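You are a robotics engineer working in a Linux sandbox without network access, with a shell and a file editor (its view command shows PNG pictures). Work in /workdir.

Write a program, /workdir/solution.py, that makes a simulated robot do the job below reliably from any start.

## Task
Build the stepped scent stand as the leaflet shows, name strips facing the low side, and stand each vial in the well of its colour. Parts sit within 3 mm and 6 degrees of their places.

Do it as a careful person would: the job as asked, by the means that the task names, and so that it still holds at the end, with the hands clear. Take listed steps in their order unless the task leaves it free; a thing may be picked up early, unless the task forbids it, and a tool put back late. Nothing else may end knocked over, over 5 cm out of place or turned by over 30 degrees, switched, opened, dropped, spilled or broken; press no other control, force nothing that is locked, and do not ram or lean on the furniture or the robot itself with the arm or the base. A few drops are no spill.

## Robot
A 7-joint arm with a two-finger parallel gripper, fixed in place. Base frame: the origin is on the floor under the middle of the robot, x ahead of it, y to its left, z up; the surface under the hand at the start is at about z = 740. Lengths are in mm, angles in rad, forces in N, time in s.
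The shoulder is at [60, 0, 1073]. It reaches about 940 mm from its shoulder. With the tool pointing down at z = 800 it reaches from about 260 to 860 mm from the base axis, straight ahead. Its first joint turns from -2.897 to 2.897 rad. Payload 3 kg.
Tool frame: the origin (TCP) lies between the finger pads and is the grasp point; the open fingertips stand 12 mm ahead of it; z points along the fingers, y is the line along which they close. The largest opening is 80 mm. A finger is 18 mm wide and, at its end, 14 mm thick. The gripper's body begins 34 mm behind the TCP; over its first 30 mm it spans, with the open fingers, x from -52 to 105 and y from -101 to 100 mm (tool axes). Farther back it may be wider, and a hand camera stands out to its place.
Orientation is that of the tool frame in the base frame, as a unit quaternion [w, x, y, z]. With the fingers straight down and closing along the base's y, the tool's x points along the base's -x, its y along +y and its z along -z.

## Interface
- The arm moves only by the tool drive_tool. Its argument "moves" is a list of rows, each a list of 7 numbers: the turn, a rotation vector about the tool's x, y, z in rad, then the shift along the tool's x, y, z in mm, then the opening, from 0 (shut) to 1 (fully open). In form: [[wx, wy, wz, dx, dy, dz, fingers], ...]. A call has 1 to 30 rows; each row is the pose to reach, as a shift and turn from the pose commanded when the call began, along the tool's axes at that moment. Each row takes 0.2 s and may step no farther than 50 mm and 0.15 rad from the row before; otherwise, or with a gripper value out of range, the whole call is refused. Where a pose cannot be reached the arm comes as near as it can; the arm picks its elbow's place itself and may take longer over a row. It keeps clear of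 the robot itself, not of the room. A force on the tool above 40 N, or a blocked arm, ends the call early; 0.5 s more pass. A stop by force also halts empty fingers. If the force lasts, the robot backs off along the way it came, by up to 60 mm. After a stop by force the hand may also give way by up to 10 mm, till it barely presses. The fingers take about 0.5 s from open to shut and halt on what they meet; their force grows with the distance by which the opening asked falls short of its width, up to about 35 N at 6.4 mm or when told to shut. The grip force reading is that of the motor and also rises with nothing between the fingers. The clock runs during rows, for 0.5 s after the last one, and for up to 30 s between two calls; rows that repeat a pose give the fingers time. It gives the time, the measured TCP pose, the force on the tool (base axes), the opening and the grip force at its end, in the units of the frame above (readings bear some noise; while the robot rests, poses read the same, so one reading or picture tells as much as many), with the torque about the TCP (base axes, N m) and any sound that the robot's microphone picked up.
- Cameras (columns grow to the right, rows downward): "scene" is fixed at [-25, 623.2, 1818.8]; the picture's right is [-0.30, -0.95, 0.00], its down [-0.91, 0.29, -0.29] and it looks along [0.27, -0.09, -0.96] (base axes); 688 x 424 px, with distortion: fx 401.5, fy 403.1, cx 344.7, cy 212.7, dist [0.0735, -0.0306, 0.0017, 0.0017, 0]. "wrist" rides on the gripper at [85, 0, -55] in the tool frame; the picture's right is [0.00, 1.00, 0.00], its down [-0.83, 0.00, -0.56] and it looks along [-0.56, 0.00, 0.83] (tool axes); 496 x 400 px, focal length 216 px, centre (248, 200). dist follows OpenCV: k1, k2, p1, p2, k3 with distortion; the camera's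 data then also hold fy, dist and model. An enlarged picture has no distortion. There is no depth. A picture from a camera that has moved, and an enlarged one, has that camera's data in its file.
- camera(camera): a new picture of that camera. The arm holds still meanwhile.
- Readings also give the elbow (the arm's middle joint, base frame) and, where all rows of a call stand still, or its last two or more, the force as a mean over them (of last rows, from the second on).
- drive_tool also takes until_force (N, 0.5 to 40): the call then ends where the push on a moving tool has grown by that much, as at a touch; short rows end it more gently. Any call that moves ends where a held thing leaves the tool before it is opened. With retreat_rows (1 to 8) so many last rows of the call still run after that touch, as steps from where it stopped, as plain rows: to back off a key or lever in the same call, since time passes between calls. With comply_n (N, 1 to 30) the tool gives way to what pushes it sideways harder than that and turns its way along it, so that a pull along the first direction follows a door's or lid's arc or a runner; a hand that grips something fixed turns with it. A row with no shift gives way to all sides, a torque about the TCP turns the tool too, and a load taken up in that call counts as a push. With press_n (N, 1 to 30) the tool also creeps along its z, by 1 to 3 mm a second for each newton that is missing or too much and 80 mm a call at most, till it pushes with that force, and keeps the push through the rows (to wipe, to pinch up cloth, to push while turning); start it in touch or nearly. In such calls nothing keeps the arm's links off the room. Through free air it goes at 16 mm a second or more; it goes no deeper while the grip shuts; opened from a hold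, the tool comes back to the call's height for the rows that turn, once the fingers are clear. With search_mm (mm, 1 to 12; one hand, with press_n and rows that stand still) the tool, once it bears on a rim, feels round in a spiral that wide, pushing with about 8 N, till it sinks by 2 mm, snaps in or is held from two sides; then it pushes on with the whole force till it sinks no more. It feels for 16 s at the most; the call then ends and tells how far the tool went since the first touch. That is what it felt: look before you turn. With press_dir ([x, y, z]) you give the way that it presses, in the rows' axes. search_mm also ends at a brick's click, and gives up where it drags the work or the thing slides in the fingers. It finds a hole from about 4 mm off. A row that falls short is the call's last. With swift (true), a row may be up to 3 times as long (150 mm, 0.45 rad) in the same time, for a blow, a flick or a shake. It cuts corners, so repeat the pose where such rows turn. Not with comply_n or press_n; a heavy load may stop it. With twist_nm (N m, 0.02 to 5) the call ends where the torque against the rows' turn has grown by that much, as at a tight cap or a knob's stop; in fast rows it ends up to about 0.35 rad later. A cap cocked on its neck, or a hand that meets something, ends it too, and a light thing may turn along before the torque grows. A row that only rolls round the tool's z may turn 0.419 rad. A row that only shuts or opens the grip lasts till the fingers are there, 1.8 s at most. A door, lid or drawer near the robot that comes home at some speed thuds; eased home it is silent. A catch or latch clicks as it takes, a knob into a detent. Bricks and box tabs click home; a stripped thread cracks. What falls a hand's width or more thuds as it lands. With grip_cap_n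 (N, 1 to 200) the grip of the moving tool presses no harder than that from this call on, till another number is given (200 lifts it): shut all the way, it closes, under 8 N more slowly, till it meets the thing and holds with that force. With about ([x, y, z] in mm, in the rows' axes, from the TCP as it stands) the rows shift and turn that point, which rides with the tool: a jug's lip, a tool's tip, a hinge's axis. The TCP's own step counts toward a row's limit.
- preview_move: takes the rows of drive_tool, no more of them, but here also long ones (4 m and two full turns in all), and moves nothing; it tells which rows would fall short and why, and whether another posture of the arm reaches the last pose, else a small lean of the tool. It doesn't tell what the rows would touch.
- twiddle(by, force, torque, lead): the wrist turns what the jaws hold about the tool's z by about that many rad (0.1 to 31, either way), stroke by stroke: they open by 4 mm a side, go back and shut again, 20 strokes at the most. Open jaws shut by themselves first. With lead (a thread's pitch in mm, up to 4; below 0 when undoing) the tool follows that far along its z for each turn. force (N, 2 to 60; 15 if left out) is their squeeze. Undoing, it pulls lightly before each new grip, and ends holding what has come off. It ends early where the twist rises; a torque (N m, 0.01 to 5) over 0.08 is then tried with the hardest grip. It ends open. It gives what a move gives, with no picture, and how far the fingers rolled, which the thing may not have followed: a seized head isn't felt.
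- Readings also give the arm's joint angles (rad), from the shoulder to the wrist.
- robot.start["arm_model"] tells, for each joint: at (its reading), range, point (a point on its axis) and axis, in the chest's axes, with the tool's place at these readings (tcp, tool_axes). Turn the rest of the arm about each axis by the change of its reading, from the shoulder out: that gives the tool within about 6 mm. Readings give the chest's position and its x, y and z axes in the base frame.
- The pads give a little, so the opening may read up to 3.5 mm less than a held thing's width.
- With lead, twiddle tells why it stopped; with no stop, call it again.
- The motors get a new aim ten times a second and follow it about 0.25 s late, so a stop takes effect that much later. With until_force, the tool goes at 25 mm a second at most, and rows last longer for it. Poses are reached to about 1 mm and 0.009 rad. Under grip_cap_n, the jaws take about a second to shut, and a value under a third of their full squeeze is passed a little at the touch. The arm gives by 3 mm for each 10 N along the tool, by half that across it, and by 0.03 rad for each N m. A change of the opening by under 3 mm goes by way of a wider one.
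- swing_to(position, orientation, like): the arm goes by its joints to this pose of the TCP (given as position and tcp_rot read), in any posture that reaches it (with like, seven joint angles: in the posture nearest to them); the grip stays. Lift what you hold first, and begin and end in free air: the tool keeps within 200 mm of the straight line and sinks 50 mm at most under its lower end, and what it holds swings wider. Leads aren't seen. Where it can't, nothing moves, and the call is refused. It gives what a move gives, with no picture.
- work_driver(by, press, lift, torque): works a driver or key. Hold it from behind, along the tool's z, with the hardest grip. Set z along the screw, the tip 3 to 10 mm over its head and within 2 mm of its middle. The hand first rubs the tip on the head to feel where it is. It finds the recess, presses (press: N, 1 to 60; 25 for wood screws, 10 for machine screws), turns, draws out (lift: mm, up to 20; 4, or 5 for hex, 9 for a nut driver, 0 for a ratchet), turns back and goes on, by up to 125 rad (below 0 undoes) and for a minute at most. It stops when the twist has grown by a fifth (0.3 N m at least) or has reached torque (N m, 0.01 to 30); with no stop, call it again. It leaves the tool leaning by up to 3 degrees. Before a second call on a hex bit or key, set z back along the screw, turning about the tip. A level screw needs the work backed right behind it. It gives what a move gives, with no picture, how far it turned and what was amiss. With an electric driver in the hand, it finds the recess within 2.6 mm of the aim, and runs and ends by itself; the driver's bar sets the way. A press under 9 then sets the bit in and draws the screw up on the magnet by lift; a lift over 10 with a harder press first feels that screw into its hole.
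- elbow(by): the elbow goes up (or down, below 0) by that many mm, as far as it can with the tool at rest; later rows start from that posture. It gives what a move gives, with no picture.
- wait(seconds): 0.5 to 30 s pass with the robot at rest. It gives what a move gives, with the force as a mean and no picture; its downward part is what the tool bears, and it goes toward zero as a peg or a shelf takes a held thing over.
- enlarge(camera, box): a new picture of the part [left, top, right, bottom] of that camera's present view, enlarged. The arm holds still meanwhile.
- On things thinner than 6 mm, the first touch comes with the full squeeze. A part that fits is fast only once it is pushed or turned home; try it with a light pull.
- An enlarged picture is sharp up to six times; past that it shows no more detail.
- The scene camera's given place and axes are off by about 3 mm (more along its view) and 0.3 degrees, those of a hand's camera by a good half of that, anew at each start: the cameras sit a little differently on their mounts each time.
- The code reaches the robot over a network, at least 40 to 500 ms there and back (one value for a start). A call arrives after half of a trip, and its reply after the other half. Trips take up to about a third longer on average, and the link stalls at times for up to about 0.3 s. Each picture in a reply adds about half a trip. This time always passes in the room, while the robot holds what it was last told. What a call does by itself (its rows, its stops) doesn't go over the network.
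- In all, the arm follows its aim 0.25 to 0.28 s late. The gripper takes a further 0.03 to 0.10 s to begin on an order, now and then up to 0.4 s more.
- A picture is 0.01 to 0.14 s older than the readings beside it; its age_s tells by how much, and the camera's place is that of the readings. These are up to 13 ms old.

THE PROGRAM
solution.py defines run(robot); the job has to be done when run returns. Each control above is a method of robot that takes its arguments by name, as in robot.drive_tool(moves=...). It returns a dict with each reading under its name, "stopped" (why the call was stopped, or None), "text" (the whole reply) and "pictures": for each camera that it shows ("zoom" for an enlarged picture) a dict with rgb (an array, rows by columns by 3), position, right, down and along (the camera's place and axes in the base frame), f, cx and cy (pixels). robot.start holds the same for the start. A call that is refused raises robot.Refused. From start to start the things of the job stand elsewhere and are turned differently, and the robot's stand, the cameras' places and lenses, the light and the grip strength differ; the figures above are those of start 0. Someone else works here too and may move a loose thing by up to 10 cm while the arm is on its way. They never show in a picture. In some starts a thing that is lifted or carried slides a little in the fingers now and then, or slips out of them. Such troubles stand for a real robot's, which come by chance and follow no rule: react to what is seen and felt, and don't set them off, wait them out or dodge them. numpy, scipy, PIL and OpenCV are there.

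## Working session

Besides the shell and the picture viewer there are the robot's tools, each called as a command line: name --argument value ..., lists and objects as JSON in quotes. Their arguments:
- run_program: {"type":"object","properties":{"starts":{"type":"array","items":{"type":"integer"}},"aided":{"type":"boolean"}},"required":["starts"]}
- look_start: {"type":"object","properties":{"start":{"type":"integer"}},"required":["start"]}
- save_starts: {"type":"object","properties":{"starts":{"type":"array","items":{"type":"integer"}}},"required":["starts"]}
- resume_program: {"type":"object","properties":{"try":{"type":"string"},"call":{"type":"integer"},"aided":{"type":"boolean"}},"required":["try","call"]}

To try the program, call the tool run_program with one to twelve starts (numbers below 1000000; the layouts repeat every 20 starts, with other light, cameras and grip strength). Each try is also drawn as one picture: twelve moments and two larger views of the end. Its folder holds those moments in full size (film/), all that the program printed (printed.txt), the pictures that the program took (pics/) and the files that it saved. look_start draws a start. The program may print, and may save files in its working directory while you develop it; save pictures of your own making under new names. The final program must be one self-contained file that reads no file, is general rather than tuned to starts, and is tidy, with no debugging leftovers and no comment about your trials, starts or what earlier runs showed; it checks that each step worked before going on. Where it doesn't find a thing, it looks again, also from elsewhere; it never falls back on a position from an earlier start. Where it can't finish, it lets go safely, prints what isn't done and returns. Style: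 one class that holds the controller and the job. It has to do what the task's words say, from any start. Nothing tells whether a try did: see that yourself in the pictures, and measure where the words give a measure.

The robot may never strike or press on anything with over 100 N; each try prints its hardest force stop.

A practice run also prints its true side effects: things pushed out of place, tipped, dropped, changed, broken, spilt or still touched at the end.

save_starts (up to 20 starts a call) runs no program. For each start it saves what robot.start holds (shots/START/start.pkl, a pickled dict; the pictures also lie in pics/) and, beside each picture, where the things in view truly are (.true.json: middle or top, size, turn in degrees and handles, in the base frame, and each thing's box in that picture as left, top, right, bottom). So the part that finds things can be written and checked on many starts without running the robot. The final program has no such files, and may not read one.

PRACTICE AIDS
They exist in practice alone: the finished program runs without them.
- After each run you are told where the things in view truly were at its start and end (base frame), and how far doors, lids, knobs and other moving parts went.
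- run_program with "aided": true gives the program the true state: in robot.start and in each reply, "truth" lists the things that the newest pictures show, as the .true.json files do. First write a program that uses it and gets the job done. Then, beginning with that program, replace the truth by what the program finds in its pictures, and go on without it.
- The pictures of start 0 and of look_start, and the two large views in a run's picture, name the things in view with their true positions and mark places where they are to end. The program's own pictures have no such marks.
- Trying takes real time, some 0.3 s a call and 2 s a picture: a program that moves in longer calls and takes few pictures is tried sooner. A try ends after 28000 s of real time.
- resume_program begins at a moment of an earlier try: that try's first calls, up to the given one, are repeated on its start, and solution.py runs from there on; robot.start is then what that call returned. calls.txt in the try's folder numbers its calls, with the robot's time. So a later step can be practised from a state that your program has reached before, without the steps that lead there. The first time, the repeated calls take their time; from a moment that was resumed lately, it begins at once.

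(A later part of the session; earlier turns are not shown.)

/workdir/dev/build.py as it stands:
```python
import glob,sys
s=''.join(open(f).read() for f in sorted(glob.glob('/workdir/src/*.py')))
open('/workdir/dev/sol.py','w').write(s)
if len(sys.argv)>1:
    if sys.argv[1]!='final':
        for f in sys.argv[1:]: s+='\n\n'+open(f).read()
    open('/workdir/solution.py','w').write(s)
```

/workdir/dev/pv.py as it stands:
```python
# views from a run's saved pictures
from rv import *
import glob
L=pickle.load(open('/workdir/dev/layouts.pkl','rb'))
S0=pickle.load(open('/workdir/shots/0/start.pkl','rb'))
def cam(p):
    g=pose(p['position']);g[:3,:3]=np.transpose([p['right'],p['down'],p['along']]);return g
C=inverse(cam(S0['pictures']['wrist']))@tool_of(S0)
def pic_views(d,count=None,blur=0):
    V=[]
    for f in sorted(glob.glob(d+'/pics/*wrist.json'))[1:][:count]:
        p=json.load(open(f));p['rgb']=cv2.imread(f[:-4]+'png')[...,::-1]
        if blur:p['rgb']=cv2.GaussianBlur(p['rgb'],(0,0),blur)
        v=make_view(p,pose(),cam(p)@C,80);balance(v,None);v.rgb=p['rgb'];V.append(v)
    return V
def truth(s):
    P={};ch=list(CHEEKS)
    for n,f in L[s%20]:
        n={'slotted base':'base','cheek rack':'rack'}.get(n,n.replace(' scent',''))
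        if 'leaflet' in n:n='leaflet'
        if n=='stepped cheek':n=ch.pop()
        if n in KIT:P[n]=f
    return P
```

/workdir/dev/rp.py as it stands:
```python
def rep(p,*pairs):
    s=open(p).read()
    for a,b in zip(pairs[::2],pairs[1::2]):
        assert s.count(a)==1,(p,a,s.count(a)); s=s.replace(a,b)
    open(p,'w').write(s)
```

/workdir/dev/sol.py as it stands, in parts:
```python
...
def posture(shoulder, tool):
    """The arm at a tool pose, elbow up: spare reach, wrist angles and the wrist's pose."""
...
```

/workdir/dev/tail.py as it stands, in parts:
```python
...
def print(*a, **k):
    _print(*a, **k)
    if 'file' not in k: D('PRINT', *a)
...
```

```bash
cd /workdir && cat src/b_arm.py; cat dev/t8.py; cat dev/t32.py
```

```text
# ---------------------------------------------------------------- the robot

UPPER_ARM, FOREARM, FOREARM_BEND = 326.6, 392.8, 12.1 * DEG
WRIST_BACK, WRIST_SIDE = 207.0, 88.0
FULL_OPENING = 80.0

HAND = body(corners((-19, 19), (-101, 101), [-34]) + corners((-32, 32), (-104, 104), [-100]),
            corners((-52, -20), (-18, 18), (-84, -42)),
            corners((74, 106), (-16, 16), (-80, -46)),
            corners([30], (-8, 8), (-102, -86)) + corners([80], (-8, 8), (-82, -64)),
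            corners((-42, 42), (-94, 106), (-136, -100)),
            circle(50, -100, sides=10) + circle(50, -290, sides=10), pitch=12)
WRIST = body(corners((-300, 55), (-125, 125), (-58, 58)), pitch=25)
PADS = Record(drums=[], body=body(HAND.lumps[0]), edges=np.vstack([  # of the open fingers
    line(np.multiply(a, (1, side, 1)), np.multiply(b, (1, side, 1)), trim=0, pitch=1)
    for side in (-1, 1)
    for a, b in (((9, 42, 9.1), (9, 48, 9.1)), ((9, 49.3, -4), (9, 49.3, 7)),
                 ((7, 48.1, -5.6), (-7, 48.1, -5.6)), ((-9, 42, -5.6), (-9, 47, -5.6)))]))
POINTING_DOWN = pose(turn=np.pi * Y)


@lru_cache
def fingers(opening):
    lumps = []
    for side in (-1, 1):
        def section(half_x, inner, outer, z):
            return corners((-half_x, half_x), side * (opening / 2 + np.array([inner, outer])), [z])
        knuckle = section(9.5, 0, 16, -9)
        lumps += [section(6.5, 0, 14, 12) + section(9, 0, 14, 9.5) + knuckle,
                  knuckle + section(11, 10, 26.5, -24) + section(11, 8, 26.5, -36)]
    return body(*lumps)


def tilt_of(tool):
    return np.arccos(np.clip(-tool[2, 2], -1, 1))


def posture(shoulder, tool):
    """The arm at a tool pose, elbow up: spare reach, wrist angles and the wrist's pose."""
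    axis = tool[:3, 2]
    knuckle = tool[:3, 3] - WRIST_BACK * axis - shoulder
    forearm = unit(knuckle)
    for _ in range(5):
        outward = unit(forearm - (forearm @ axis) * axis)
        wrist = knuckle - WRIST_SIDE * outward
        span, ahead = norm(wrist), unit(wrist * (1, 1, 0))
        cosine = (span ** 2 + FOREARM ** 2 - UPPER_ARM ** 2) / (2 * span * FOREARM)
        dip = np.arccos(min(cosine, 1)) - np.arcsin(wrist[2] / span)
        forearm = ahead * np.cos(dip + FOREARM_BEND) - Z * np.sin(dip + FOREARM_BEND)
    frame = pose(shoulder + wrist, np.arctan2(ahead[1], ahead[0]) * Z) @ pose(turn=dip * Y)
    return Record(spare=UPPER_ARM + FOREARM - span, wrist=frame,
                  twist=np.arccos(np.clip(np.cross(outward, axis) @ frame[:3, 1], -1, 1)),
                  bend=np.arctan2(forearm @ outward, forearm @ axis),
                  roll=wrap(np.arctan2(outward @ tool[:3, 1], -outward @ tool[:3, 0]), -45 * DEG))


def to_polar(shoulder, tool):
    """A tool pose as bearing, distance and height from the shoulder, roll, and lean (two)."""
    x, y, _ = tool[:3, 3] - shoulder
    bearing = np.arctan2(y, x)
    lean = unit(np.cross(-tool[2, :3], Z)) * tilt_of(tool)
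    upright = tool @ pose(turn=-lean)
    roll = bearing - np.arctan2(-upright[1, 0], -upright[0, 0])
    return np.array([bearing, np.hypot(x, y), tool[2, 3],
                     wrap(roll, posture(shoulder, tool).roll), *lean[:2]])


def from_polar(shoulder, polar, spare=-np.inf):
    """The tool pose of polar values, drawn in as far as needed to keep some spare reach."""
    bearing, distance, height, roll, *lean = polar
    ahead = np.array([np.cos(bearing), np.sin(bearing), 0])
    tool = pose((*shoulder[:2], height) + distance * ahead, (bearing - roll) * Z)
    tool = tool @ POINTING_DOWN @ pose(turn=(*lean, 0))
    for _ in range(4):
        lack = spare - posture(shoulder, tool).spare
        if lack < 0.2:
            break
        tool[:3, 3] -= lack * ahead
    return tool


def paced(poses, stride, swing):
    """Poses along a path, at most a stride and a swing apart, easing in and out."""
    moves = [(b[:3, 3] - a[:3, 3], turn_of(inverse(a) @ b)) for a, b in zip(poses, poses[1:])]
    marks = np.cumsum([0] + [max(norm(s) / stride, norm(t) / swing, 1e-6) for s, t in moves])
    count = int(np.ceil(marks[-1])) + (2 if marks[-1] * stride > 10 and stride > 5 else 0)
    steps = np.minimum(np.arange(1, count + 1), np.arange(count, 0, -1)).clip(0, 3)
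    out = []
    for at in np.interp(np.cumsum(steps) / steps.sum() * marks[-1], marks, range(len(marks))):
        i = min(int(at), len(moves) - 1)
        out.append(pose(moves[i][0] * (at - i)) @ poses[i] @ pose(turn=moves[i][1] * (at - i)))
    return out


# offline dry run of the planner
from plan_draw import *
import sol,os
L=pickle.load(open('dev/layouts.pkl','rb'))
def maker(s):
    B=StandBuilder(Record(start=pickle.load(open(f'shots/{s%20}/start.pkl','rb')),Refused=KeyError));ch=list(CHEEKS)
    for n,f in L[s%20]:
        n={'slotted base':'base','cheek rack':'rack'}.get(n,n.replace(' scent',''))
        if 'leaflet' in n:n='leaflet'
        if n=='stepped cheek':n=ch.pop()
        if n in KIT:B.places[n]=f
    B.lost=set()
    feet=np.vstack([apply(p,b.points)[:,:2] for b,p in B.room().obstacles])
    B.table=Record(views=[],things=[],rim=ConvexHull(feet).equations)
    return B
sol.colours_at=lambda *a:np.zeros((0,3))
def dry(B):
    o=[]
    for name in B.seats:
        for k in range(6):
            if name in B.done:break
            m=B.next_move(name)
            if not m:o.append(name[:3]+':XXXX');B.places[name]=B.goal(name);B.done.add(name);break
            B.opening=B.width=m.take.opening;rm=B.room();ld=B.load()
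            r1=route(rm,ld,free_above(rm,ld,B.aim),free_above(rm,ld,m.take.tool))
            B.held=Record(name=m.name,pose=m.grasp.pose);rm=B.room([m.name]);ld=B.load();B.held=None
            r2=route(rm,ld,free_above(rm,ld,m.take.tool),free_above(rm,ld,m.put.tool));B.aim=m.put.tool
            w=''
            for r in (r1,r2):
                if r is None:w+='NOROUTE';continue
                A=[posture(B.shoulder,t) for t in r]
                if min(a.spare for a in A)<5 or min(a.bend for a in A)<.12 or max(a.twist for a in A)>2:w+='(!sp%.0f b%.2f t%.1f)'%(min(a.spare for a in A),min(a.bend for a in A),max(a.twist for a in A))
            B.places[m.name]=m.goal
            seated=m.name==name and B.is_seated(name)
            if seated:B.done.add(name)
            if not seated or m.cost>7 or w:o.append('%s%s:%.0f/%d%s'%('' if seated else 'DRAG-' if m.drags else 'PARK-',m.name[:3],m.cost,round(tilt_of(m.take.tool)/DEG),w))
        else:o.append('LOOP')
    return o
if __name__=='__main__':
  for s in map(int,sys.argv[1:]):
    t0=time.time();B=maker(s);B.choose_seating();t1=time.time()
    print(s,' '.join(dry(B)),'%.0f+%.0fs'%(t1-t0,time.time()-t1),flush=True)
# planner fuzz: t32.py MODE first last   (MODE: noise, vial, board, shove)
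from t8 import *
def advance(B,name,o,limit=8):
    for k in range(limit):
        m=B.next_move(name)
        if not m:o.append(name[:5]+':XXXX');break
        B.places[m.name]=m.goal;seated=m.name==name and B.is_seated(name)
        if not seated or m.cost>20:o.append('%s%s:%.0f%s'%('' if seated else 'D-' if m.drags else 'P-',m.name[:3],m.cost,'e'*(m.grasp.width==64)))
        if seated:break
    else:o.append('LOOP')
    B.places[name]=B.goal(name);B.done.add(name)
def setup(mode,s):
    R=np.random.default_rng(s);B=maker(s)
    for n in B.places:
        if n not in CHEEKS:B.note(n,pose(R.normal(0,6 if n=='leaflet' else .8,3)*(1,1,0))@B.places[n])
    B.choose_seating();order=list(B.seats)
    if mode=='drift':
        B.note('base',pose(R.normal(0,4,3)*(1,1,0))@B.places['base']@pose(turn=R.normal(0,.015)*Z));B.note('leaflet',pose(R.normal(0,4,3)*(1,1,0))@B.places['leaflet'])
    if mode in('noise','drift'):return B,order,''
    i=R.integers(5,14) if mode=='vial' else R.integers(0,5) if mode=='board' else R.integers(0,14);name=order[i]
    for n in order[:i]:advance(B,n,[])
    what=name if mode!='shove' else 'base' if R.random()<.35 else 'rack' if name in CHEEKS else name
    sh=SHAPE[what];old=B.places[what]
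    for _ in range(999):
        d=R.normal(size=3)*(1,1,0);d*=R.uniform(20,100)/norm(d)
        if mode=='shove':p=pose(d)@old@pose(turn=R.normal(0,.15)*Z)
        else:
            at=old[:3,3]+(B.goal(name)-old)[:3,3]*max(R.uniform(-1,1),0)+d;at[2]=740
            p=pose(at,R.uniform(0,6.28)*Z)@sh.rests[0 if name in ROWS and R.random()<.6 else R.integers(1,len(sh.rests))]
        if clearance(sh.body,p,B.room([what,*B.riders(what)]).obstacles,-np.inf,9)>=(8 if mode=='shove' else 0) and max(B.table.rim@(*p[:2,3],1))<20:break
    else:p=old
    B.note(what,p)
    return B,order[i:] if mode=='shove' else [name],'%s@%d r%.0f up%.0f'%(what[:9],i,norm((p[:3,3]-B.shoulder)[:2]),p[2,2])
if __name__=='__main__':
    mode=sys.argv[1];bad=n=0
    for s in (range(int(sys.argv[2]),int(sys.argv[3])) if sys.argv[2]!='-' else map(int,sys.argv[3:])):
        B,names,txt=setup(mode,s);o=[];t=time.time()
        for name in names:advance(B,name,o)
        o=' '.join(o);fail='XX' in o or 'LOOP' in o;bad+=fail;n+=1
        if fail or o.count('-')>3 or sys.argv[2]=='-':print(s,txt,o,'%.0fs'%(time.time()-t),flush=True)
    print(mode,'bad',bad,'of',n)
```

```bash
cd /workdir && export OMP_NUM_THREADS=1; timeout 560 python3 dev/t43.py 0 10 > /tmp/a.txt 2>&1 & cd /workdir; OMP_NUM_THREADS=1 timeout 560 python3 dev/t43.py 10 20 > /tmp/b.txt 2>&1; wait; cat /tmp/a.txt /tmp/b.txt
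```

```text
strays 0 of 143 mean h 186, max time 1.0
12 orange out14(-11) h232
strays 1 of 143 mean h 184, max time 1.1
```

```bash
cd /workdir && python3 - <<'E'
import sys;sys.path.insert(0,'dev')
from rp import rep
rep('dev/t43.py',"                B.held=None\n","""                A=[posture(B.shoulder,p) for p in P]
                if min(a.spare for a in A)<5 or min(a.bend for a in A)<.15 or max(a.twist for a in A)>1.8:o.append('%s(!sp%.0f b%.2f t%.1f)'%(m.name[:6],min(a.spare for a in A),min(a.bend for a in A),max(a.twist for a in A)))
                B.held=None
""")
E
export OMP_NUM_THREADS=1; (timeout 560 python3 dev/t43.py 0 20 > /tmp/a.txt 2>&1) & timeout 560 python3 dev/t32.py drift 0 20 > /tmp/b.txt 2>&1; wait; cat /tmp/a.txt /tmp/b.txt; awk 'length>100' dev/sol.py
```

```text
9 pink v(!sp4 b0.86 t0.4)
12 orange out14(-11) h232
19 second(!sp4 b1.29 t0.0)
strays 1 of 286 mean h 185, max time 1.0
drift bad 0 of 20
```

```bash
cd /workdir && python3 dev/build.py final && awk 'length>100' solution.py; python3 -c "import solution; print('ok')" && cp solution.py dev/keep/final5.py && diff dev/keep/final4.py solution.py
```

```text
ok
963c963
< def route(room, load, start, end):
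---
> def route(room, load, start, end, allowed=lambda tool: True):
969c969,970
<     for height, farthest in product(heights, (np.inf, ends[:, 1].min(), 500)):
---
>     nearer = [reach for reach in (ends[:, 1].min(), 500, 575, 650) if reach < ends[:, 1].max()]
>     for height, farthest in product(heights, (np.inf, *nearer)):
981c982
<             if not is_free(room, load, path[-1], BERTH):
---
>             if not (allowed(path[-1]) and is_free(room, load, path[-1], BERTH)):
1112a1114,1118
>     def overhang(self, tool):
>         """How far a tool pose takes the held part beyond the stretch of table that the kit took."""
>         x, y, _ = apply(tool @ inverse(self.held.pose), SHAPE[self.held.name].body.centre)
>         return max(self.table.rim @ (x, y, 1))
> 
1131c1137,1143
<         """Goes to the lowest free pose straight above a target."""
---
>         """Goes to the lowest free pose straight above a target.
> 
>         Where it can, a held part keeps over the table, to be taken up again should it slip out.
>         """
>         def over_table(tool):
>             return self.overhang(tool) < max(-60, *map(self.overhang, ends)) + 10
> 
1136c1148,1149
<         path = route(room, load, free_above(room, load, self.aim), free_above(room, load, target))
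---
>         ends = [free_above(room, load, tool) for tool in (self.aim, target)]
>         path = self.held and route(room, load, *ends, over_table) or route(room, load, *ends)
```

run_program --starts '[340,341,342,343,344,345,346,347,348,349]'

```text
start 340: the program ran to its end; ended at 569 s after 375 calls; force stops 0; side effects: none; picture: runs/046_start340/film.png
truly, at the start (base frame, mm): slotted base middle [425.0, 536.0, 751.0], turned 52.0 degrees; stepped cheek middle [571.0, 470.0, 799.0], turned -49.0 degrees; stepped cheek middle [613.0, 422.0, 799.0], turned -49.0 degrees; base note shelf middle [175.0, 742.0, 748.0], turned 59.0 degrees; brown scent vial middle [533.0, 245.0, 772.0], turned -130.0 degrees; red scent vial middle [421.0, 316.0, 772.0], turned 63.0 degrees; black scent vial middle [243.0, 491.0, 772.0], turned -18.0 degrees; heart note shelf middle [45.0, 799.0, 748.0], turned -111.0 degrees; pink scent vial middle [635.0, 349.0, 772.0], turned 64.0 degrees; purple scent vial middle [491.0, 267.0, 772.0], turned -28.0 degrees; blue scent vial middle [561.0, 280.0, 772.0], turned 102.0 degrees; top note shelf middle [309.0, 662.0, 748.0], turned 38.0 degrees; yellow scent vial middle [723.0, 375.0, 772.0], turned -34.0 degrees; orange scent vial middle [368.0, 362.0, 772.0], turned -95.0 degrees; green scent vial middle [625.0, 282.0, 772.0], turned -109.0 degrees; cheek rack middle [592.0, 446.0, 749.0], turned -49.0 degrees
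truly, at the end (base frame, mm): slotted base middle [425.0, 536.0, 751.0], turned 52.0 degrees; stepped cheek middle [481.0, 609.0, 805.0], turned 52.0 degrees; stepped cheek middle [369.0, 464.0, 805.0], turned 52.0 degrees; base note shelf middle [464.0, 507.0, 784.0], turned 52.0 degrees; brown scent vial middle [433.0, 465.0, 813.0], turned 177.0 degrees; red scent vial middle [464.0, 507.0, 813.0], turned 11.0 degrees; black scent vial middle [496.0, 548.0, 813.0], turned 109.0 degrees; heart note shelf middle [425.0, 536.0, 818.0], turned 52.0 degrees; pink scent vial middle [394.0, 495.0, 847.0], turned -3.0 degrees; purple scent vial middle [426.0, 536.0, 847.0], turned -81.0 degrees; blue scent vial middle [458.0, 577.0, 847.0], turned 34.0 degrees; top note shelf middle [385.0, 568.0, 852.0], turned 52.0 degrees; yellow scent vial middle [354.0, 527.0, 881.0], turned 3.0 degrees; orange scent vial middle [386.0, 568.0, 881.0], turned -79.0 degrees; green scent vial middle [418.0, 609.0, 881.0], turned -86.0 degrees; leaflet middle [595.0, 757.0, 873.0], turned -46.0 degrees
truly, parts that move: gift box right front ear turns from 90 (shut) to 0 (open) degrees: 0 at the start, 0 to 0 on the way, 0 at the end
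The stand is built and filled.

start 341: the program ran to its end; ended at 746 s after 398 calls; force stops 0; side effects: none; picture: runs/046_start341/film.png
truly, at the start (base frame, mm): slotted base middle [638.0, 276.0, 751.0], turned -49.0 degrees; stepped cheek middle [840.0, 160.0, 799.0], turned -29.0 degrees; stepped cheek middle [896.0, 129.0, 799.0], turned -29.0 degrees; base note shelf middle [429.0, 444.0, 748.0], turned 41.0 degrees; brown scent vial middle [748.0, -44.0, 772.0], turned 59.0 degrees; red scent vial middle [510.0, 156.0, 772.0], turned -129.0 degrees; black scent vial middle [804.0, -77.0, 772.0], turned -29.0 degrees; heart note shelf middle [357.0, 567.0, 748.0], turned -142.0 degrees; pink scent vial middle [747.0, 22.0, 772.0], turned 117.0 degrees; purple scent vial middle [687.0, 5.0, 772.0], turned 40.0 degrees; blue scent vial middle [831.0, -26.0, 772.0], turned -5.0 degrees; top note shelf middle [482.0, 375.0, 748.0], turned 39.0 degrees; yellow scent vial middle [802.0, 314.0, 772.0], turned 107.0 degrees; orange scent vial middle [615.0, 75.0, 772.0], turned -82.0 degrees; green scent vial middle [448.0, 213.0, 772.0], turned 162.0 degrees
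truly, at the end (base frame, mm): slotted base middle [638.0, 276.0, 751.0], turned -49.0 degrees; stepped cheek middle [578.0, 346.0, 805.0], turned 131.0 degrees; stepped cheek middle [698.0, 207.0, 805.0], turned 131.0 degrees; base note shelf middle [677.0, 309.0, 784.0], turned 131.0 degrees; brown scent vial middle [710.0, 270.0, 813.0], turned 69.0 degrees; red scent vial middle [676.0, 309.0, 813.0], turned -14.0 degrees; black scent vial middle [643.0, 348.0, 813.0], turned -168.0 degrees; heart note shelf middle [639.0, 277.0, 818.0], turned 131.0 degrees; pink scent vial middle [673.0, 237.0, 847.0], turned 158.0 degrees; purple scent vial middle [639.0, 277.0, 847.0], turned 81.0 degrees; blue scent vial middle [605.0, 317.0, 847.0], turned 35.0 degrees; top note shelf middle [601.0, 244.0, 852.0], turned 131.0 degrees; yellow scent vial middle [635.0, 205.0, 881.0], turned 103.0 degrees; orange scent vial middle [601.0, 244.0, 881.0], turned -86.0 degrees; green scent vial middle [567.0, 283.0, 881.0], turned 157.0 degrees; leaflet middle [798.0, 541.0, 873.0], turned -43.0 degrees
The stand is built and filled.

start 342: the program ran to its end; ended at 649 s after 414 calls; force stops 0; side effects: none; picture: runs/046_start342/film.png
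truly, at the start (base frame, mm): slotted base middle [436.0, 414.0, 751.0], turned 53.0 degrees; stepped cheek middle [594.0, 258.0, 799.0], turned -46.0 degrees; stepped cheek middle [639.0, 212.0, 799.0], turned -46.0 degrees; base note shelf middle [249.0, 580.0, 748.0], turned 51.0 degrees; brown scent vial middle [547.0, 41.0, 772.0], turned -119.0 degrees; red scent vial middle [296.0, 273.0, 772.0], turned -17.0 degrees; black scent vial middle [160.0, 429.0, 772.0], turned -105.0 degrees; heart note shelf middle [46.0, 630.0, 748.0], turned -123.0 degrees; pink scent vial middle [478.0, 111.0, 772.0], turned -146.0 degrees; purple scent vial middle [378.0, 235.0, 772.0], turned -50.0 degrees; blue scent vial middle [464.0, 7.0, 772.0], turned -132.0 degrees; top note shelf middle [305.0, 487.0, 748.0], turned 44.0 degrees; yellow scent vial middle [566.0, 311.0, 772.0], turned 167.0 degrees; orange scent vial middle [621.0, 109.0, 772.0], turned -94.0 degrees; green scent vial middle [560.0, -12.0, 772.0], turned 143.0 degrees; votive middle [-44.0, 677.0, 754.0], turned -45.0 degrees
truly, at the end (base frame, mm): slotted base middle [436.0, 414.0, 751.0], turned 53.0 degrees; stepped cheek middle [491.0, 488.0, 805.0], turned 53.0 degrees; stepped cheek middle [381.0, 341.0, 805.0], turned 53.0 degrees; base note shelf middle [476.0, 385.0, 784.0], turned 53.0 degrees; brown scent vial middle [444.0, 344.0, 813.0], turned -141.0 degrees; red scent vial middle [475.0, 385.0, 813.0], turned -84.0 degrees; black scent vial middle [506.0, 427.0, 813.0], turned 158.0 degrees; heart note shelf middle [436.0, 414.0, 818.0], turned 53.0 degrees; pink scent vial middle [406.0, 372.0, 847.0], turned 162.0 degrees; purple scent vial middle [437.0, 413.0, 847.0],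 turned -161.0 degrees; blue scent vial middle [467.0, 455.0, 847.0], turned -168.0 degrees; top note shelf middle [396.0, 445.0, 852.0], turned 53.0 degrees; yellow scent vial middle [365.0, 404.0, 881.0], turned -170.0 degrees; orange scent vial middle [396.0, 445.0, 881.0], turned -56.0 degrees; green scent vial middle [428.0, 487.0, 881.0], turned -148.0 degrees; leaflet middle [685.0, 565.0, 873.0], turned -45.0 degrees
At the heart note shelf: the grasp no longer suits the heart note shelf.
The stand is built and filled.

start 343: the program ran to its end; ended at 754 s after 408 calls; force stops 0; side effects: none; picture: runs/046_start343/film.png
truly, at the start (base frame, mm): slotted base middle [494.0, 567.0, 751.0], turned -142.0 degrees; stepped cheek middle [615.0, 363.0, 799.0], turned -17.0 degrees; stepped cheek middle [676.0, 345.0, 799.0], turned -17.0 degrees; base note shelf middle [328.0, 716.0, 748.0], turned 46.0 degrees; brown scent vial middle [484.0, 308.0, 772.0], turned 101.0 degrees; red scent vial middle [377.0, 397.0, 772.0], turned 65.0 degrees; black scent vial middle [304.0, 482.0, 772.0], turned 131.0 degrees; heart note shelf middle [237.0, 841.0, 748.0], turned 7.0 degrees; pink scent vial middle [431.0, 325.0, 772.0], turned 138.0 degrees; purple scent vial middle [784.0, 440.0, 772.0], turned -21.0 degrees; blue scent vial middle [509.0, 232.0, 772.0], turned 48.0 degrees; top note shelf middle [314.0, 602.0, 748.0], turned 45.0 degrees; yellow scent vial middle [466.0, 210.0, 772.0], turned 128.0 degrees; orange scent vial middle [587.0, 156.0, 772.0], turned 88.0 degrees; green scent vial middle [695.0, 220.0, 772.0], turned 177.0 degrees
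truly, at the end (base frame, mm): slotted base middle [494.0, 567.0, 751.0], turned -142.0 degrees; stepped cheek middle [421.0, 511.0, 805.0], turned 38.0 degrees; stepped cheek middle [566.0, 624.0, 805.0], turned 38.0 degrees; base note shelf middle [524.0, 528.0, 784.0], turned 38.0 degrees; brown scent vial middle [482.0, 496.0, 813.0], turned 33.0 degrees; red scent vial middle [523.0, 528.0, 813.0], turned -18.0 degrees; black scent vial middle [566.0, 560.0, 813.0], turned -131.0 degrees; heart note shelf middle [494.0, 567.0, 818.0], turned 38.0 degrees; pink scent vial middle [454.0, 535.0, 847.0], turned 55.0 degrees; purple scent vial middle [494.0, 568.0, 847.0], turned 77.0 degrees; blue scent vial middle [536.0, 599.0, 847.0], turned -20.0 degrees; top note shelf middle [464.0, 607.0, 852.0], turned 38.0 degrees; yellow scent vial middle [423.0, 575.0, 881.0], turned 151.0 degrees; orange scent vial middle [464.0, 607.0, 881.0], turned 126.0 degrees; green scent vial middle [505.0, 639.0, 881.0], turned -145.0 degrees; cheek rack middle [644.0, 354.0, 749.0], turned -17.0 degrees
The stand is built and filled.

start 344: the program ran to its end; ended at 758 s after 467 calls; force stops 0; side effects: none; picture: runs/046_start344/film.png
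truly, at the start (base frame, mm): slotted base middle [259.0, 484.0, 751.0], turned -51.0 degrees; stepped cheek middle [417.0, 349.0, 799.0], turned -45.0 degrees; stepped cheek middle [462.0, 303.0, 799.0], turned -45.0 degrees; base note shelf middle [148.0, 761.0, 748.0], turned 46.0 degrees; brown scent vial middle [203.0, 299.0, 772.0], turned -162.0 degrees; red scent vial middle [278.0, 275.0, 772.0], turned 104.0 degrees; black scent vial middle [126.0, 405.0, 772.0], turned 141.0 degrees; heart note shelf middle [29.0, 778.0, 748.0], turned 65.0 degrees; pink scent vial middle [546.0, 293.0, 772.0], turned -165.0 degrees; purple scent vial middle [376.0, 554.0, 772.0], turned -47.0 degrees; blue scent vial middle [342.0, 223.0, 772.0], turned -101.0 degrees; top note shelf middle [123.0, 618.0, 748.0], turned 47.0 degrees; yellow scent vial middle [477.0, 243.0, 772.0], turned 155.0 degrees; orange scent vial middle [255.0, 228.0, 772.0], turned 6.0 degrees; green scent vial middle [157.0, 359.0, 772.0], turned 149.0 degrees; cheek rack middle [439.0, 326.0, 749.0], turned -45.0 degrees
truly, at the end (base frame, mm): slotted base middle [259.0, 484.0, 751.0], turned -51.0 degrees; stepped cheek middle [317.0, 412.0, 805.0], turned 129.0 degrees; stepped cheek middle [202.0, 555.0, 805.0], turned 129.0 degrees; base note shelf middle [298.0, 515.0, 784.0], turned 129.0 degrees; brown scent vial middle [332.0, 474.0, 813.0], turned 132.0 degrees; red scent vial middle [298.0, 514.0, 813.0], turned 173.0 degrees; black scent vial middle [265.0, 555.0, 813.0], turned -15.0 degrees; heart note shelf middle [259.0, 484.0, 818.0], turned 129.0 degrees; pink scent vial middle [292.0, 444.0, 847.0], turned -156.0 degrees; purple scent vial middle [260.0, 484.0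, 847.0], turned -64.0 degrees; blue scent vial middle [227.0, 525.0, 847.0], turned 103.0 degrees; top note shelf middle [220.0, 453.0, 852.0], turned 129.0 degrees; yellow scent vial middle [253.0, 413.0, 881.0], turned -166.0 degrees; orange scent vial middle [220.0, 453.0, 881.0], turned 45.0 degrees; green scent vial middle [188.0, 494.0, 881.0], turned 149.0 degrees; leaflet middle [489.0, 645.0, 873.0], turned -41.0 degrees
truly, parts that move: gift box right back ear turns from 90 (shut) to 0 (open) degrees: 0 at the start, 0 to 0 on the way, 0 at the end
At the top note shelf: the top note shelf slipped out.
At the green vial: the green vial slipped out.
At the purple vial: the purple vial slipped out.
At the brown vial: the brown vial slipped out.
The stand is built and filled.

start 345: the program ran to its end; ended at 651 s after 438 calls; force stops 0; side effects: none; picture: runs/046_start345/film.png
truly, at the start (base frame, mm): slotted base middle [602.0, 417.0, 751.0], turned 145.0 degrees; stepped cheek middle [776.0, 307.0, 799.0], turned -27.0 degrees; stepped cheek middle [833.0, 278.0, 799.0], turned -27.0 degrees; base note shelf middle [356.0, 554.0, 748.0], turned -124.0 degrees; brown scent vial middle [543.0, 210.0, 772.0], turned -117.0 degrees; red scent vial middle [584.0, 94.0, 772.0], turned -81.0 degrees; black scent vial middle [655.0, 112.0, 772.0], turned 159.0 degrees; heart note shelf middle [276.0, 675.0, 748.0], turned -109.0 degrees; pink scent vial middle [842.0, 141.0, 772.0], turned -171.0 degrees; purple scent vial middle [497.0, 320.0, 772.0], turned -54.0 degrees; blue scent vial middle [659.0, 172.0, 772.0], turned -155.0 degrees; top note shelf middle [431.0, 504.0, 748.0], turned 42.0 degrees; yellow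 scent vial middle [916.0, 242.0, 772.0], turned 165.0 degrees; orange scent vial middle [447.0, 367.0, 772.0], turned -124.0 degrees; green scent vial middle [606.0, 203.0, 772.0], turned 86.0 degrees
truly, at the end (base frame, mm): slotted base middle [602.0, 417.0, 751.0], turned 145.0 degrees; stepped cheek middle [678.0, 364.0, 805.0], turned -35.0 degrees; stepped cheek middle [527.0, 470.0, 805.0], turned -35.0 degrees; base note shelf middle [574.0, 377.0, 784.0], turned -35.0 degrees; brown scent vial middle [532.0, 406.0, 813.0], turned 117.0 degrees; red scent vial middle [574.0, 376.0, 813.0], turned 170.0 degrees; black scent vial middle [616.0, 347.0, 813.0], turned 48.0 degrees; heart note shelf middle [602.0, 417.0, 818.0], turned -35.0 degrees; pink scent vial middle [560.0, 447.0, 847.0], turned -115.0 degrees; purple scent vial middle [602.0, 417.0, 847.0], turned 136.0 degrees; blue scent vial middle [645.0, 388.0, 847.0], turned 81.0 degrees; top note shelf middle [631.0, 459.0, 852.0], turned -35.0 degrees; yellow scent vial middle [588.0, 489.0, 881.0], turned 85.0 degrees; orange scent vial middle [632.0, 459.0, 881.0], turned -128.0 degrees; green scent vial middle [674.0, 429.0, 881.0], turned 111.0 degrees; leaflet middle [736.0, 684.0, 873.0], turned -51.0 degrees
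The stand is built and filled.

start 346: the program ran to its end; ended at 735 s after 435 calls; force stops 0; side effects: none; picture: runs/046_start346/film.png
truly, at the start (base frame, mm): slotted base middle [472.0, 501.0, 751.0], turned -45.0 degrees; stepped cheek middle [674.0, 448.0, 799.0], turned -61.0 degrees; stepped cheek middle [705.0, 392.0, 799.0], turned -61.0 degrees; base note shelf middle [278.0, 712.0, 748.0], turned 38.0 degrees; brown scent vial middle [314.0, 485.0, 772.0], turned -132.0 degrees; red scent vial middle [601.0, 630.0, 772.0], turned 136.0 degrees; black scent vial middle [755.0, 332.0, 772.0], turned 10.0 degrees; heart note shelf middle [164.0, 739.0, 748.0], turned -148.0 degrees; pink scent vial middle [391.0, 336.0, 772.0], turned -168.0 degrees; purple scent vial middle [527.0, 314.0, 772.0], turned 108.0 degrees; blue scent vial middle [584.0, 229.0, 772.0], turned -92.0 degrees; top note shelf middle [328.0, 614.0, 748.0], turned -151.0 degrees; yellow scent vial middle [574.0, 125.0, 772.0], turned -25.0 degrees; orange scent vial middle [648.0, 178.0, 772.0], turned 7.0 degrees; green scent vial middle [636.0, 567.0, 772.0], turned -103.0 degrees
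truly, at the end (base frame, mm): slotted base middle [472.0, 501.0, 751.0], turned -45.0 degrees; stepped cheek middle [537.0, 436.0, 805.0], turned 135.0 degrees; stepped cheek middle [407.0, 566.0, 805.0], turned 135.0 degrees; base note shelf middle [508.0, 535.0, 784.0], turned 135.0 degrees; brown scent vial middle [544.0, 499.0, 813.0], turned -42.0 degrees; red scent vial middle [508.0, 535.0, 813.0], turned -44.0 degrees; black scent vial middle [471.0, 571.0, 813.0], turned -156.0 degrees; heart note shelf middle [473.0, 501.0, 818.0], turned 135.0 degrees; pink scent vial middle [510.0, 464.0, 847.0], turned -168.0 degrees; purple scent vial middle [473.0, 501.0, 847.0], turned -177.0 degrees; blue scent vial middle [437.0, 538.0, 847.0], turned -76.0 degrees; top note shelf middle [437.0, 465.0, 852.0], turned 135.0 degrees; yellow scent vial middle [474.0, 429.0, 881.0], turned 6.0 degrees; orange scent vial middle [438.0, 466.0, 881.0], turned 37.0 degrees; green scent vial middle [401.0, 502.0, 881.0], turned -87.0 degrees; cheek rack middle [689.0, 420.0, 749.0], turned -61.0 degrees
At the second cheek: the second cheek does not go in.
At the heart note shelf: not seen where it was: heart note shelf.
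The stand is built and filled.

start 347: the program ran to its end; ended at 1143 s after 634 calls; force stops 0; side effects: none; picture: runs/046_start347/film.png
truly, at the start (base frame, mm): slotted base middle [474.0, 317.0, 751.0], turned 36.0 degrees; stepped cheek middle [759.0, 247.0, 799.0], turned -36.0 degrees; stepped cheek middle [811.0, 209.0, 799.0], turned -36.0 degrees; base note shelf middle [351.0, 537.0, 748.0], turned 45.0 degrees; brown scent vial middle [683.0, 114.0, 772.0], turned -68.0 degrees; red scent vial middle [747.0, 80.0, 772.0], turned -35.0 degrees; black scent vial middle [590.0, 26.0, 772.0], turned 59.0 degrees; heart note shelf middle [272.0, 617.0, 748.0], turned -156.0 degrees; pink scent vial middle [664.0, 299.0, 772.0], turned 171.0 degrees; purple scent vial middle [551.0, 481.0, 772.0], turned 109.0 degrees; blue scent vial middle [709.0, 4.0, 772.0], turned 127.0 degrees; top note shelf middle [401.0, 458.0, 748.0], turned 43.0 degrees; yellow scent vial middle [587.0, 216.0, 772.0], turned 103.0 degrees; orange scent vial middle [898.0, 181.0, 772.0], turned 105.0 degrees; green scent vial middle [655.0, 442.0, 772.0], turned -60.0 degrees; votive middle [98.0, 677.0, 754.0], turned -45.0 degrees
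truly, at the end (base frame, mm): slotted base middle [475.0, 317.0, 751.0], turned 36.0 degrees; stepped cheek middle [400.0, 263.0, 805.0], turned 36.0 degrees; stepped cheek middle [550.0, 370.0, 805.0], turned 36.0 degrees; base note shelf middle [504.0, 277.0, 784.0], turned 35.0 degrees; brown scent vial middle [462.0, 247.0, 813.0], turned 28.0 degrees; red scent vial middle [504.0, 277.0, 813.0], turned 90.0 degrees; black scent vial middle [546.0, 307.0, 813.0], turned -139.0 degrees; heart note shelf middle [475.0, 316.0, 818.0], turned 35.0 degrees; pink scent vial middle [433.0, 286.0, 847.0], turned 87.0 degrees; purple scent vial middle [474.0, 317.0, 847.0], turned -65.0 degrees; blue scent vial middle [518.0, 346.0, 847.0], turned 73.0 degrees; top note shelf middle [446.0, 357.0, 852.0], turned 35.0 degrees; yellow scent vial middle [404.0, 327.0, 881.0], turned 125.0 degrees; orange scent vial middle [446.0, 357.0, 881.0], turned -70.0 degrees; green scent vial middle [489.0, 387.0, 881.0], turned -70.0 degrees
At the heart note shelf: not seen where it was: heart note shelf.
At the black vial: not seen where it was: black vial.
At the black vial: not seen where it was: black vial.
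At the black vial: not seen where it was: black vial.
At the black vial: not seen where it was: black vial.
At the black vial: not seen where it was: black vial.
At the black vial: not seen where it was: black vial.
At the black vial: the black vial does not go in.
At the black vial: the black vial does not go in.
At the black vial: the black vial does not go in.
The stand is built and filled.

start 348: the program ran to its end; ended at 676 s after 403 calls; force stops 0; side effects: none; picture: runs/046_start348/film.png
truly, at the start (base frame, mm): slotted base middle [577.0, 390.0, 751.0], turned 53.0 degrees; stepped cheek middle [749.0, 270.0, 799.0], turned -31.0 degrees; stepped cheek middle [804.0, 237.0, 799.0], turned -31.0 degrees; base note shelf middle [358.0, 547.0, 748.0], turned 54.0 degrees; brown scent vial middle [525.0, 206.0, 772.0], turned 86.0 degrees; red scent vial middle [668.0, -28.0, 772.0], turned 103.0 degrees; black scent vial middle [338.0, 303.0, 772.0], turned -93.0 degrees; heart note shelf middle [240.0, 662.0, 748.0], turned -146.0 degrees; pink scent vial middle [450.0, 290.0, 772.0], turned -169.0 degrees; blue scent vial middle [392.0, 282.0, 772.0], turned 145.0 degrees; top note shelf middle [441.0, 507.0, 748.0], turned 49.0 degrees; yellow scent vial middle [443.0, 234.0, 772.0], turned 44.0 degrees; orange scent vial middle [615.0, 174.0, 772.0], turned -60.0 degrees; green scent vial middle [346.0, 395.0, 772.0], turned -113.0 degrees; cheek rack middle [777.0, 253.0, 749.0], turned -31.0 degrees
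truly, at the end (base frame, mm): slotted base middle [577.0, 390.0, 751.0], turned 53.0 degrees; stepped cheek middle [523.0, 316.0, 805.0], turned 53.0 degrees; stepped cheek middle [633.0, 464.0, 805.0], turned 53.0 degrees; base note shelf middle [618.0, 361.0, 784.0], turned 53.0 degrees; brown scent vial middle [586.0, 320.0, 813.0], turned 80.0 degrees; red scent vial middle [617.0, 361.0, 813.0], turned 82.0 degrees; black scent vial middle [649.0, 403.0, 813.0], turned -176.0 degrees; heart note shelf middle [578.0, 390.0, 818.0], turned 53.0 degrees; pink scent vial middle [547.0, 349.0, 847.0], turned -101.0 degrees; purple scent vial middle [578.0, 390.0, 847.0], turned -73.0 degrees; blue scent vial middle [610.0, 431.0, 847.0], turned 63.0 degrees; top note shelf middle [538.0, 420.0, 852.0], turned 53.0 degrees; yellow scent vial middle [507.0, 379.0, 881.0], turned 52.0 degrees; orange scent vial middle [538.0, 420.0, 881.0], turned -37.0 degrees; green scent vial middle [569.0, 462.0, 881.0], turned -135.0 degrees; leaflet middle [745.0, 648.0, 873.0], turned -46.0 degrees
truly, parts that move: gift box right side turns from 90 (shut) to 0 (open) degrees: 0 at the start, 0 to 0 on the way, 0 at the end; gift box right front ear turns from 90 (shut) to 0 (open) degrees: 0 at the start, 0 to 0 on the way, 0 at the end; gift box right lid wing turns from 90 (shut) to 0 (open) degrees: 0 at the start, 0 to 0 on the way, 0 at the end; gift box right back ear turns from 90 (shut) to 0 (open) degrees: 0 at the start, 0 to 0 on the way, 0 at the end
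The stand is built and filled.

start 349: the program ran to its end; ended at 875 s after 456 calls; force stops 0; side effects: none; picture: runs/046_start349/film.png
truly, at the start (base frame, mm): slotted base middle [710.0, 393.0, 751.0], turned 44.0 degrees; stepped cheek middle [799.0, 270.0, 799.0], turned -35.0 degrees; stepped cheek middle [852.0, 233.0, 799.0], turned -35.0 degrees; base note shelf middle [481.0, 561.0, 748.0], turned 57.0 degrees; brown scent vial middle [703.0, 129.0, 772.0], turned -171.0 degrees; red scent vial middle [843.0, 78.0, 772.0], turned -59.0 degrees; black scent vial middle [633.0, 143.0, 772.0], turned 120.0 degrees; heart note shelf middle [395.0, 679.0, 748.0], turned -112.0 degrees; pink scent vial middle [575.0, 188.0, 772.0], turned 10.0 degrees; purple scent vial middle [922.0, 163.0, 772.0], turned 116.0 degrees; blue scent vial middle [716.0, 60.0, 772.0], turned 37.0 degrees; top note shelf middle [573.0, 504.0, 748.0], turned -136.0 degrees; yellow scent vial middle [542.0, 347.0, 772.0], turned 164.0 degrees; orange scent vial middle [767.0, 103.0, 772.0], turned -4.0 degrees; green scent vial middle [584.0, 245.0, 772.0], turned 23.0 degrees; votive middle [204.0, 713.0, 754.0], turned -45.0 degrees
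truly, at the end (base frame, mm): slotted base middle [710.0, 393.0, 751.0], turned 44.0 degrees; stepped cheek middle [644.0, 329.0, 805.0], turned -136.0 degrees; stepped cheek middle [777.0, 456.0, 805.0], turned -136.0 degrees; base note shelf middle [676.0, 429.0, 784.0], turned -136.0 degrees; brown scent vial middle [714.0, 464.0, 813.0], turned 127.0 degrees; red scent vial middle [676.0, 429.0, 813.0], turned -105.0 degrees; black scent vial middle [639.0, 393.0, 813.0], turned 75.0 degrees; heart note shelf middle [710.0, 393.0, 818.0], turned -136.0 degrees; pink scent vial middle [747.0, 429.0, 847.0], turned 143.0 degrees; purple scent vial middle [710.0, 393.0, 847.0], turned 55.0 degrees; blue scent vial middle [672.0, 358.0, 847.0], turned 171.0 degrees; top note shelf middle [745.0, 356.0, 852.0], turned -136.0 degrees; yellow scent vial middle [783.0, 393.0, 881.0], turned 164.0 degrees; orange scent vial middle [746.0, 357.0, 881.0], turned 11.0 degrees; green scent vial middle [708.0, 321.0, 881.0], turned 22.0 degrees; cheek rack middle [825.0, 251.0, 749.0], turned -35.0 degrees
At the top note shelf: not seen where it was: top note shelf.
The stand is built and filled.
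```

```bash
cd /workdir; ls runs/046_start347 runs/046_start347/pics | head -20; ls runs/046_start347/pics | tail -5; sed -n 395,640p runs/046_start347/calls.txt | cut -c1-150 | awk 'NR%1==0' | head -60; cat dev/mont.py; cat dev/t30.py; cat dev/check.py; head -c 600 dev/r041.txt
```

```text
runs/046_start347:
calls.txt
film
film.png
pics
printed.txt
solution.py

runs/046_start347/pics:
000_scene.json
000_scene.png
000_wrist.json
000_wrist.png
003_wrist.json
003_wrist.png
006_wrist.json
006_wrist.png
008_wrist.json
008_wrist.png
012_wrist.json
681_wrist.png
683_wrist.json
683_wrist.png
686_wrist.json
686_wrist.png
395 687.1 s drive_tool
396 688.0 s drive_tool
397 688.2 s camera
398 689.2 s drive_tool
399 690.1 s drive_tool
400 692.6 s drive_tool
401 693.0 s camera
402 696.6 s drive_tool
403 697.6 s elbow
404 698.5 s elbow
405 699.5 s elbow
406 704.7 s drive_tool
407 707.0 s drive_tool
408 707.1 s camera
409 709.5 s drive_tool
410 709.7 s camera
411 710.7 s elbow
412 711.7 s elbow
413 712.7 s elbow
414 715.0 s drive_tool
415 715.1 s camera
416 728.0 s drive_tool
417 730.7 s drive_tool
418 730.9 s camera
419 732.7 s drive_tool
420 733.5 s drive_tool
421 734.4 s drive_tool
422 734.6 s camera
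423 735.7 s drive_tool
424 736.5 s drive_tool
425 738.8 s drive_tool
426 739.0 s camera
427 742.6 s drive_tool
428 743.6 s elbow
429 744.6 s elbow
430 745.5 s elbow
431 750.7 s drive_tool
432 752.9 s drive_tool
433 753.1 s camera
434 755.3 s drive_tool
435 755.5 s camera
436 756.5 s elbow
437 757.5 s elbow
438 758.5 s elbow
439 760.5 s drive_tool
440 760.7 s camera
441 770.1 s elbow
442 771.0 s elbow
443 772.0 s elbow
444 777.1 s drive_tool
445 779.6 s drive_tool
446 779.7 s camera
447 781.5 s drive_tool
448 782.3 s drive_tool
449 783.2 s drive_tool
450 783.3 s camera
451 784.4 s drive_tool
452 785.3 s drive_tool
453 787.5 s drive_tool
454 787.7 s camera
import sys,numpy as np
from PIL import Image
out=sys.argv[1];nc=int(sys.argv[2]);fs=sys.argv[3:]
ims=[Image.open(f).convert('RGB') for f in fs]
w=max(i.width for i in ims);h=max(i.height for i in ims)
M=Image.new('RGB',(w*nc,h*((len(ims)+nc-1)//nc)))
for k,i in enumerate(ims):M.paste(i,(k%nc*w,k//nc*h))
M.save(out)
# first survey with extra mount error and blur: t30.py SCALE RUN...
from pv import *
k=float(sys.argv[1])
for d in sys.argv[2:]:
    s=int(d.split('start')[1]);R=np.random.default_rng(s+int(10*k));blur=k*R.uniform(0,.9);V=pic_views(d,11,blur);T=truth(s)
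    e=pose(k*R.normal(0,(2,2,3)),k*R.normal(0,.2*DEG,3))
    for v in V:v.given=v.camera=v.given@e
    B=StandBuilder(Record(start=S0,Refused=KeyError));Q=[V];B.survey=lambda:Q.pop(0);t=time.time()
    try:B.find_kit()
    except IndexError:pass
    E={n:min(norm((p-T[m])[:2]@(50*(n in ROWS or n in CHEEKS),0,0,1)) for m in (CHEEKS if n in CHEEKS else [n])) for n,p in B.places.items()}
    lf=E.pop('leaflet',0);w=max(E,key=E.get,default=None);S={n:B.examine(n,p,V,CLOSE).score for n,p in B.places.items()};lo=min(S,key=S.get,default=None)
    print(s,'m%.0f b%.1f'%(norm(B.mount[:3,3]),blur),B.lost or '',w and '%s %.1f'%(w[:6],E[w]),'lf %.0f'%lf,lo and '%s %.2f'%(lo[:6],S[lo]),'z%.1f'%(B.floor-740),'%.0fs'%(time.time()-t),flush=True)
import sys, numpy as np
# per line: start; base x y yaw; cheek x y z yaw (2); then per shelf: x y z yaw + 3 vials x y z
for line in open(sys.argv[1]):
    v = [float(t) for t in line.split()]
    if not v: continue
    s, bx, by, byaw = v[:4]; v = v[4:]
    yaw = byaw if abs((v[3] - byaw + 180) % 360 - 180) < 90 else byaw + 180
    c, n = np.cos(np.radians(yaw)), np.sin(np.radians(yaw))
    loc = lambda p: np.array([c * (p[0] - bx) + n * (p[1] - by), -n * (p[0] - bx) + c * (p[1] - by), p[2]])
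    e, a = [], []
    for k in (0, 4):
        p = loc(v[k:k + 3]); e.append(np.linalg.norm(p - (92 * np.sign(p[0]), 0, 805))); a.append(v[k + 3] - yaw)
    ev = []
    for r in range(3):
        w = v[8 + 13 * r: 21 + 13 * r]
        e.append(np.linalg.norm(loc(w) - (0, 50 * (r - 1), 784 + 34 * r))); a.append(w[3] - yaw)
        for j in range(3):
            ev.append(np.linalg.norm(loc(w[4 + 3 * j:]) - loc(w) - (52 * (j - 1), 0, 29)))
    print(int(s), 'boards %.1f mm %.0f deg; vials %.1f mm' % (max(e), max(abs((np.array(a) + 180) % 360 - 180)), max(ev)))
310 324 427 121 370 348 805 121 277 506 805 121 366 452 784 121 392 407 813 366 452 813 339 497 813 324 427 818 121 350 382 847 325 427 847 298 473 847 281 402 852 121 307 358 881 281 403 881 255 447 881
311 593 394 -67 558 479 805 -67 629 309 805 -67 548 374 784 -67 528 422 813 548 375 813 568 327 813 594 394 818 -67 573 442 847 593 394 847 615 346 847 640 413 852 -67 620 462 881 641 414 881 661 366 881
312 402 570 87 397 478 805 -93 408 662 805 -93 352 573 784 -94 355 625 813 352 574 813 349 521 813 402 570 818 -94 406 622 847 403 570 847 400 518 847 452 567 852 -94 456 620 881 452 568 881 4
```

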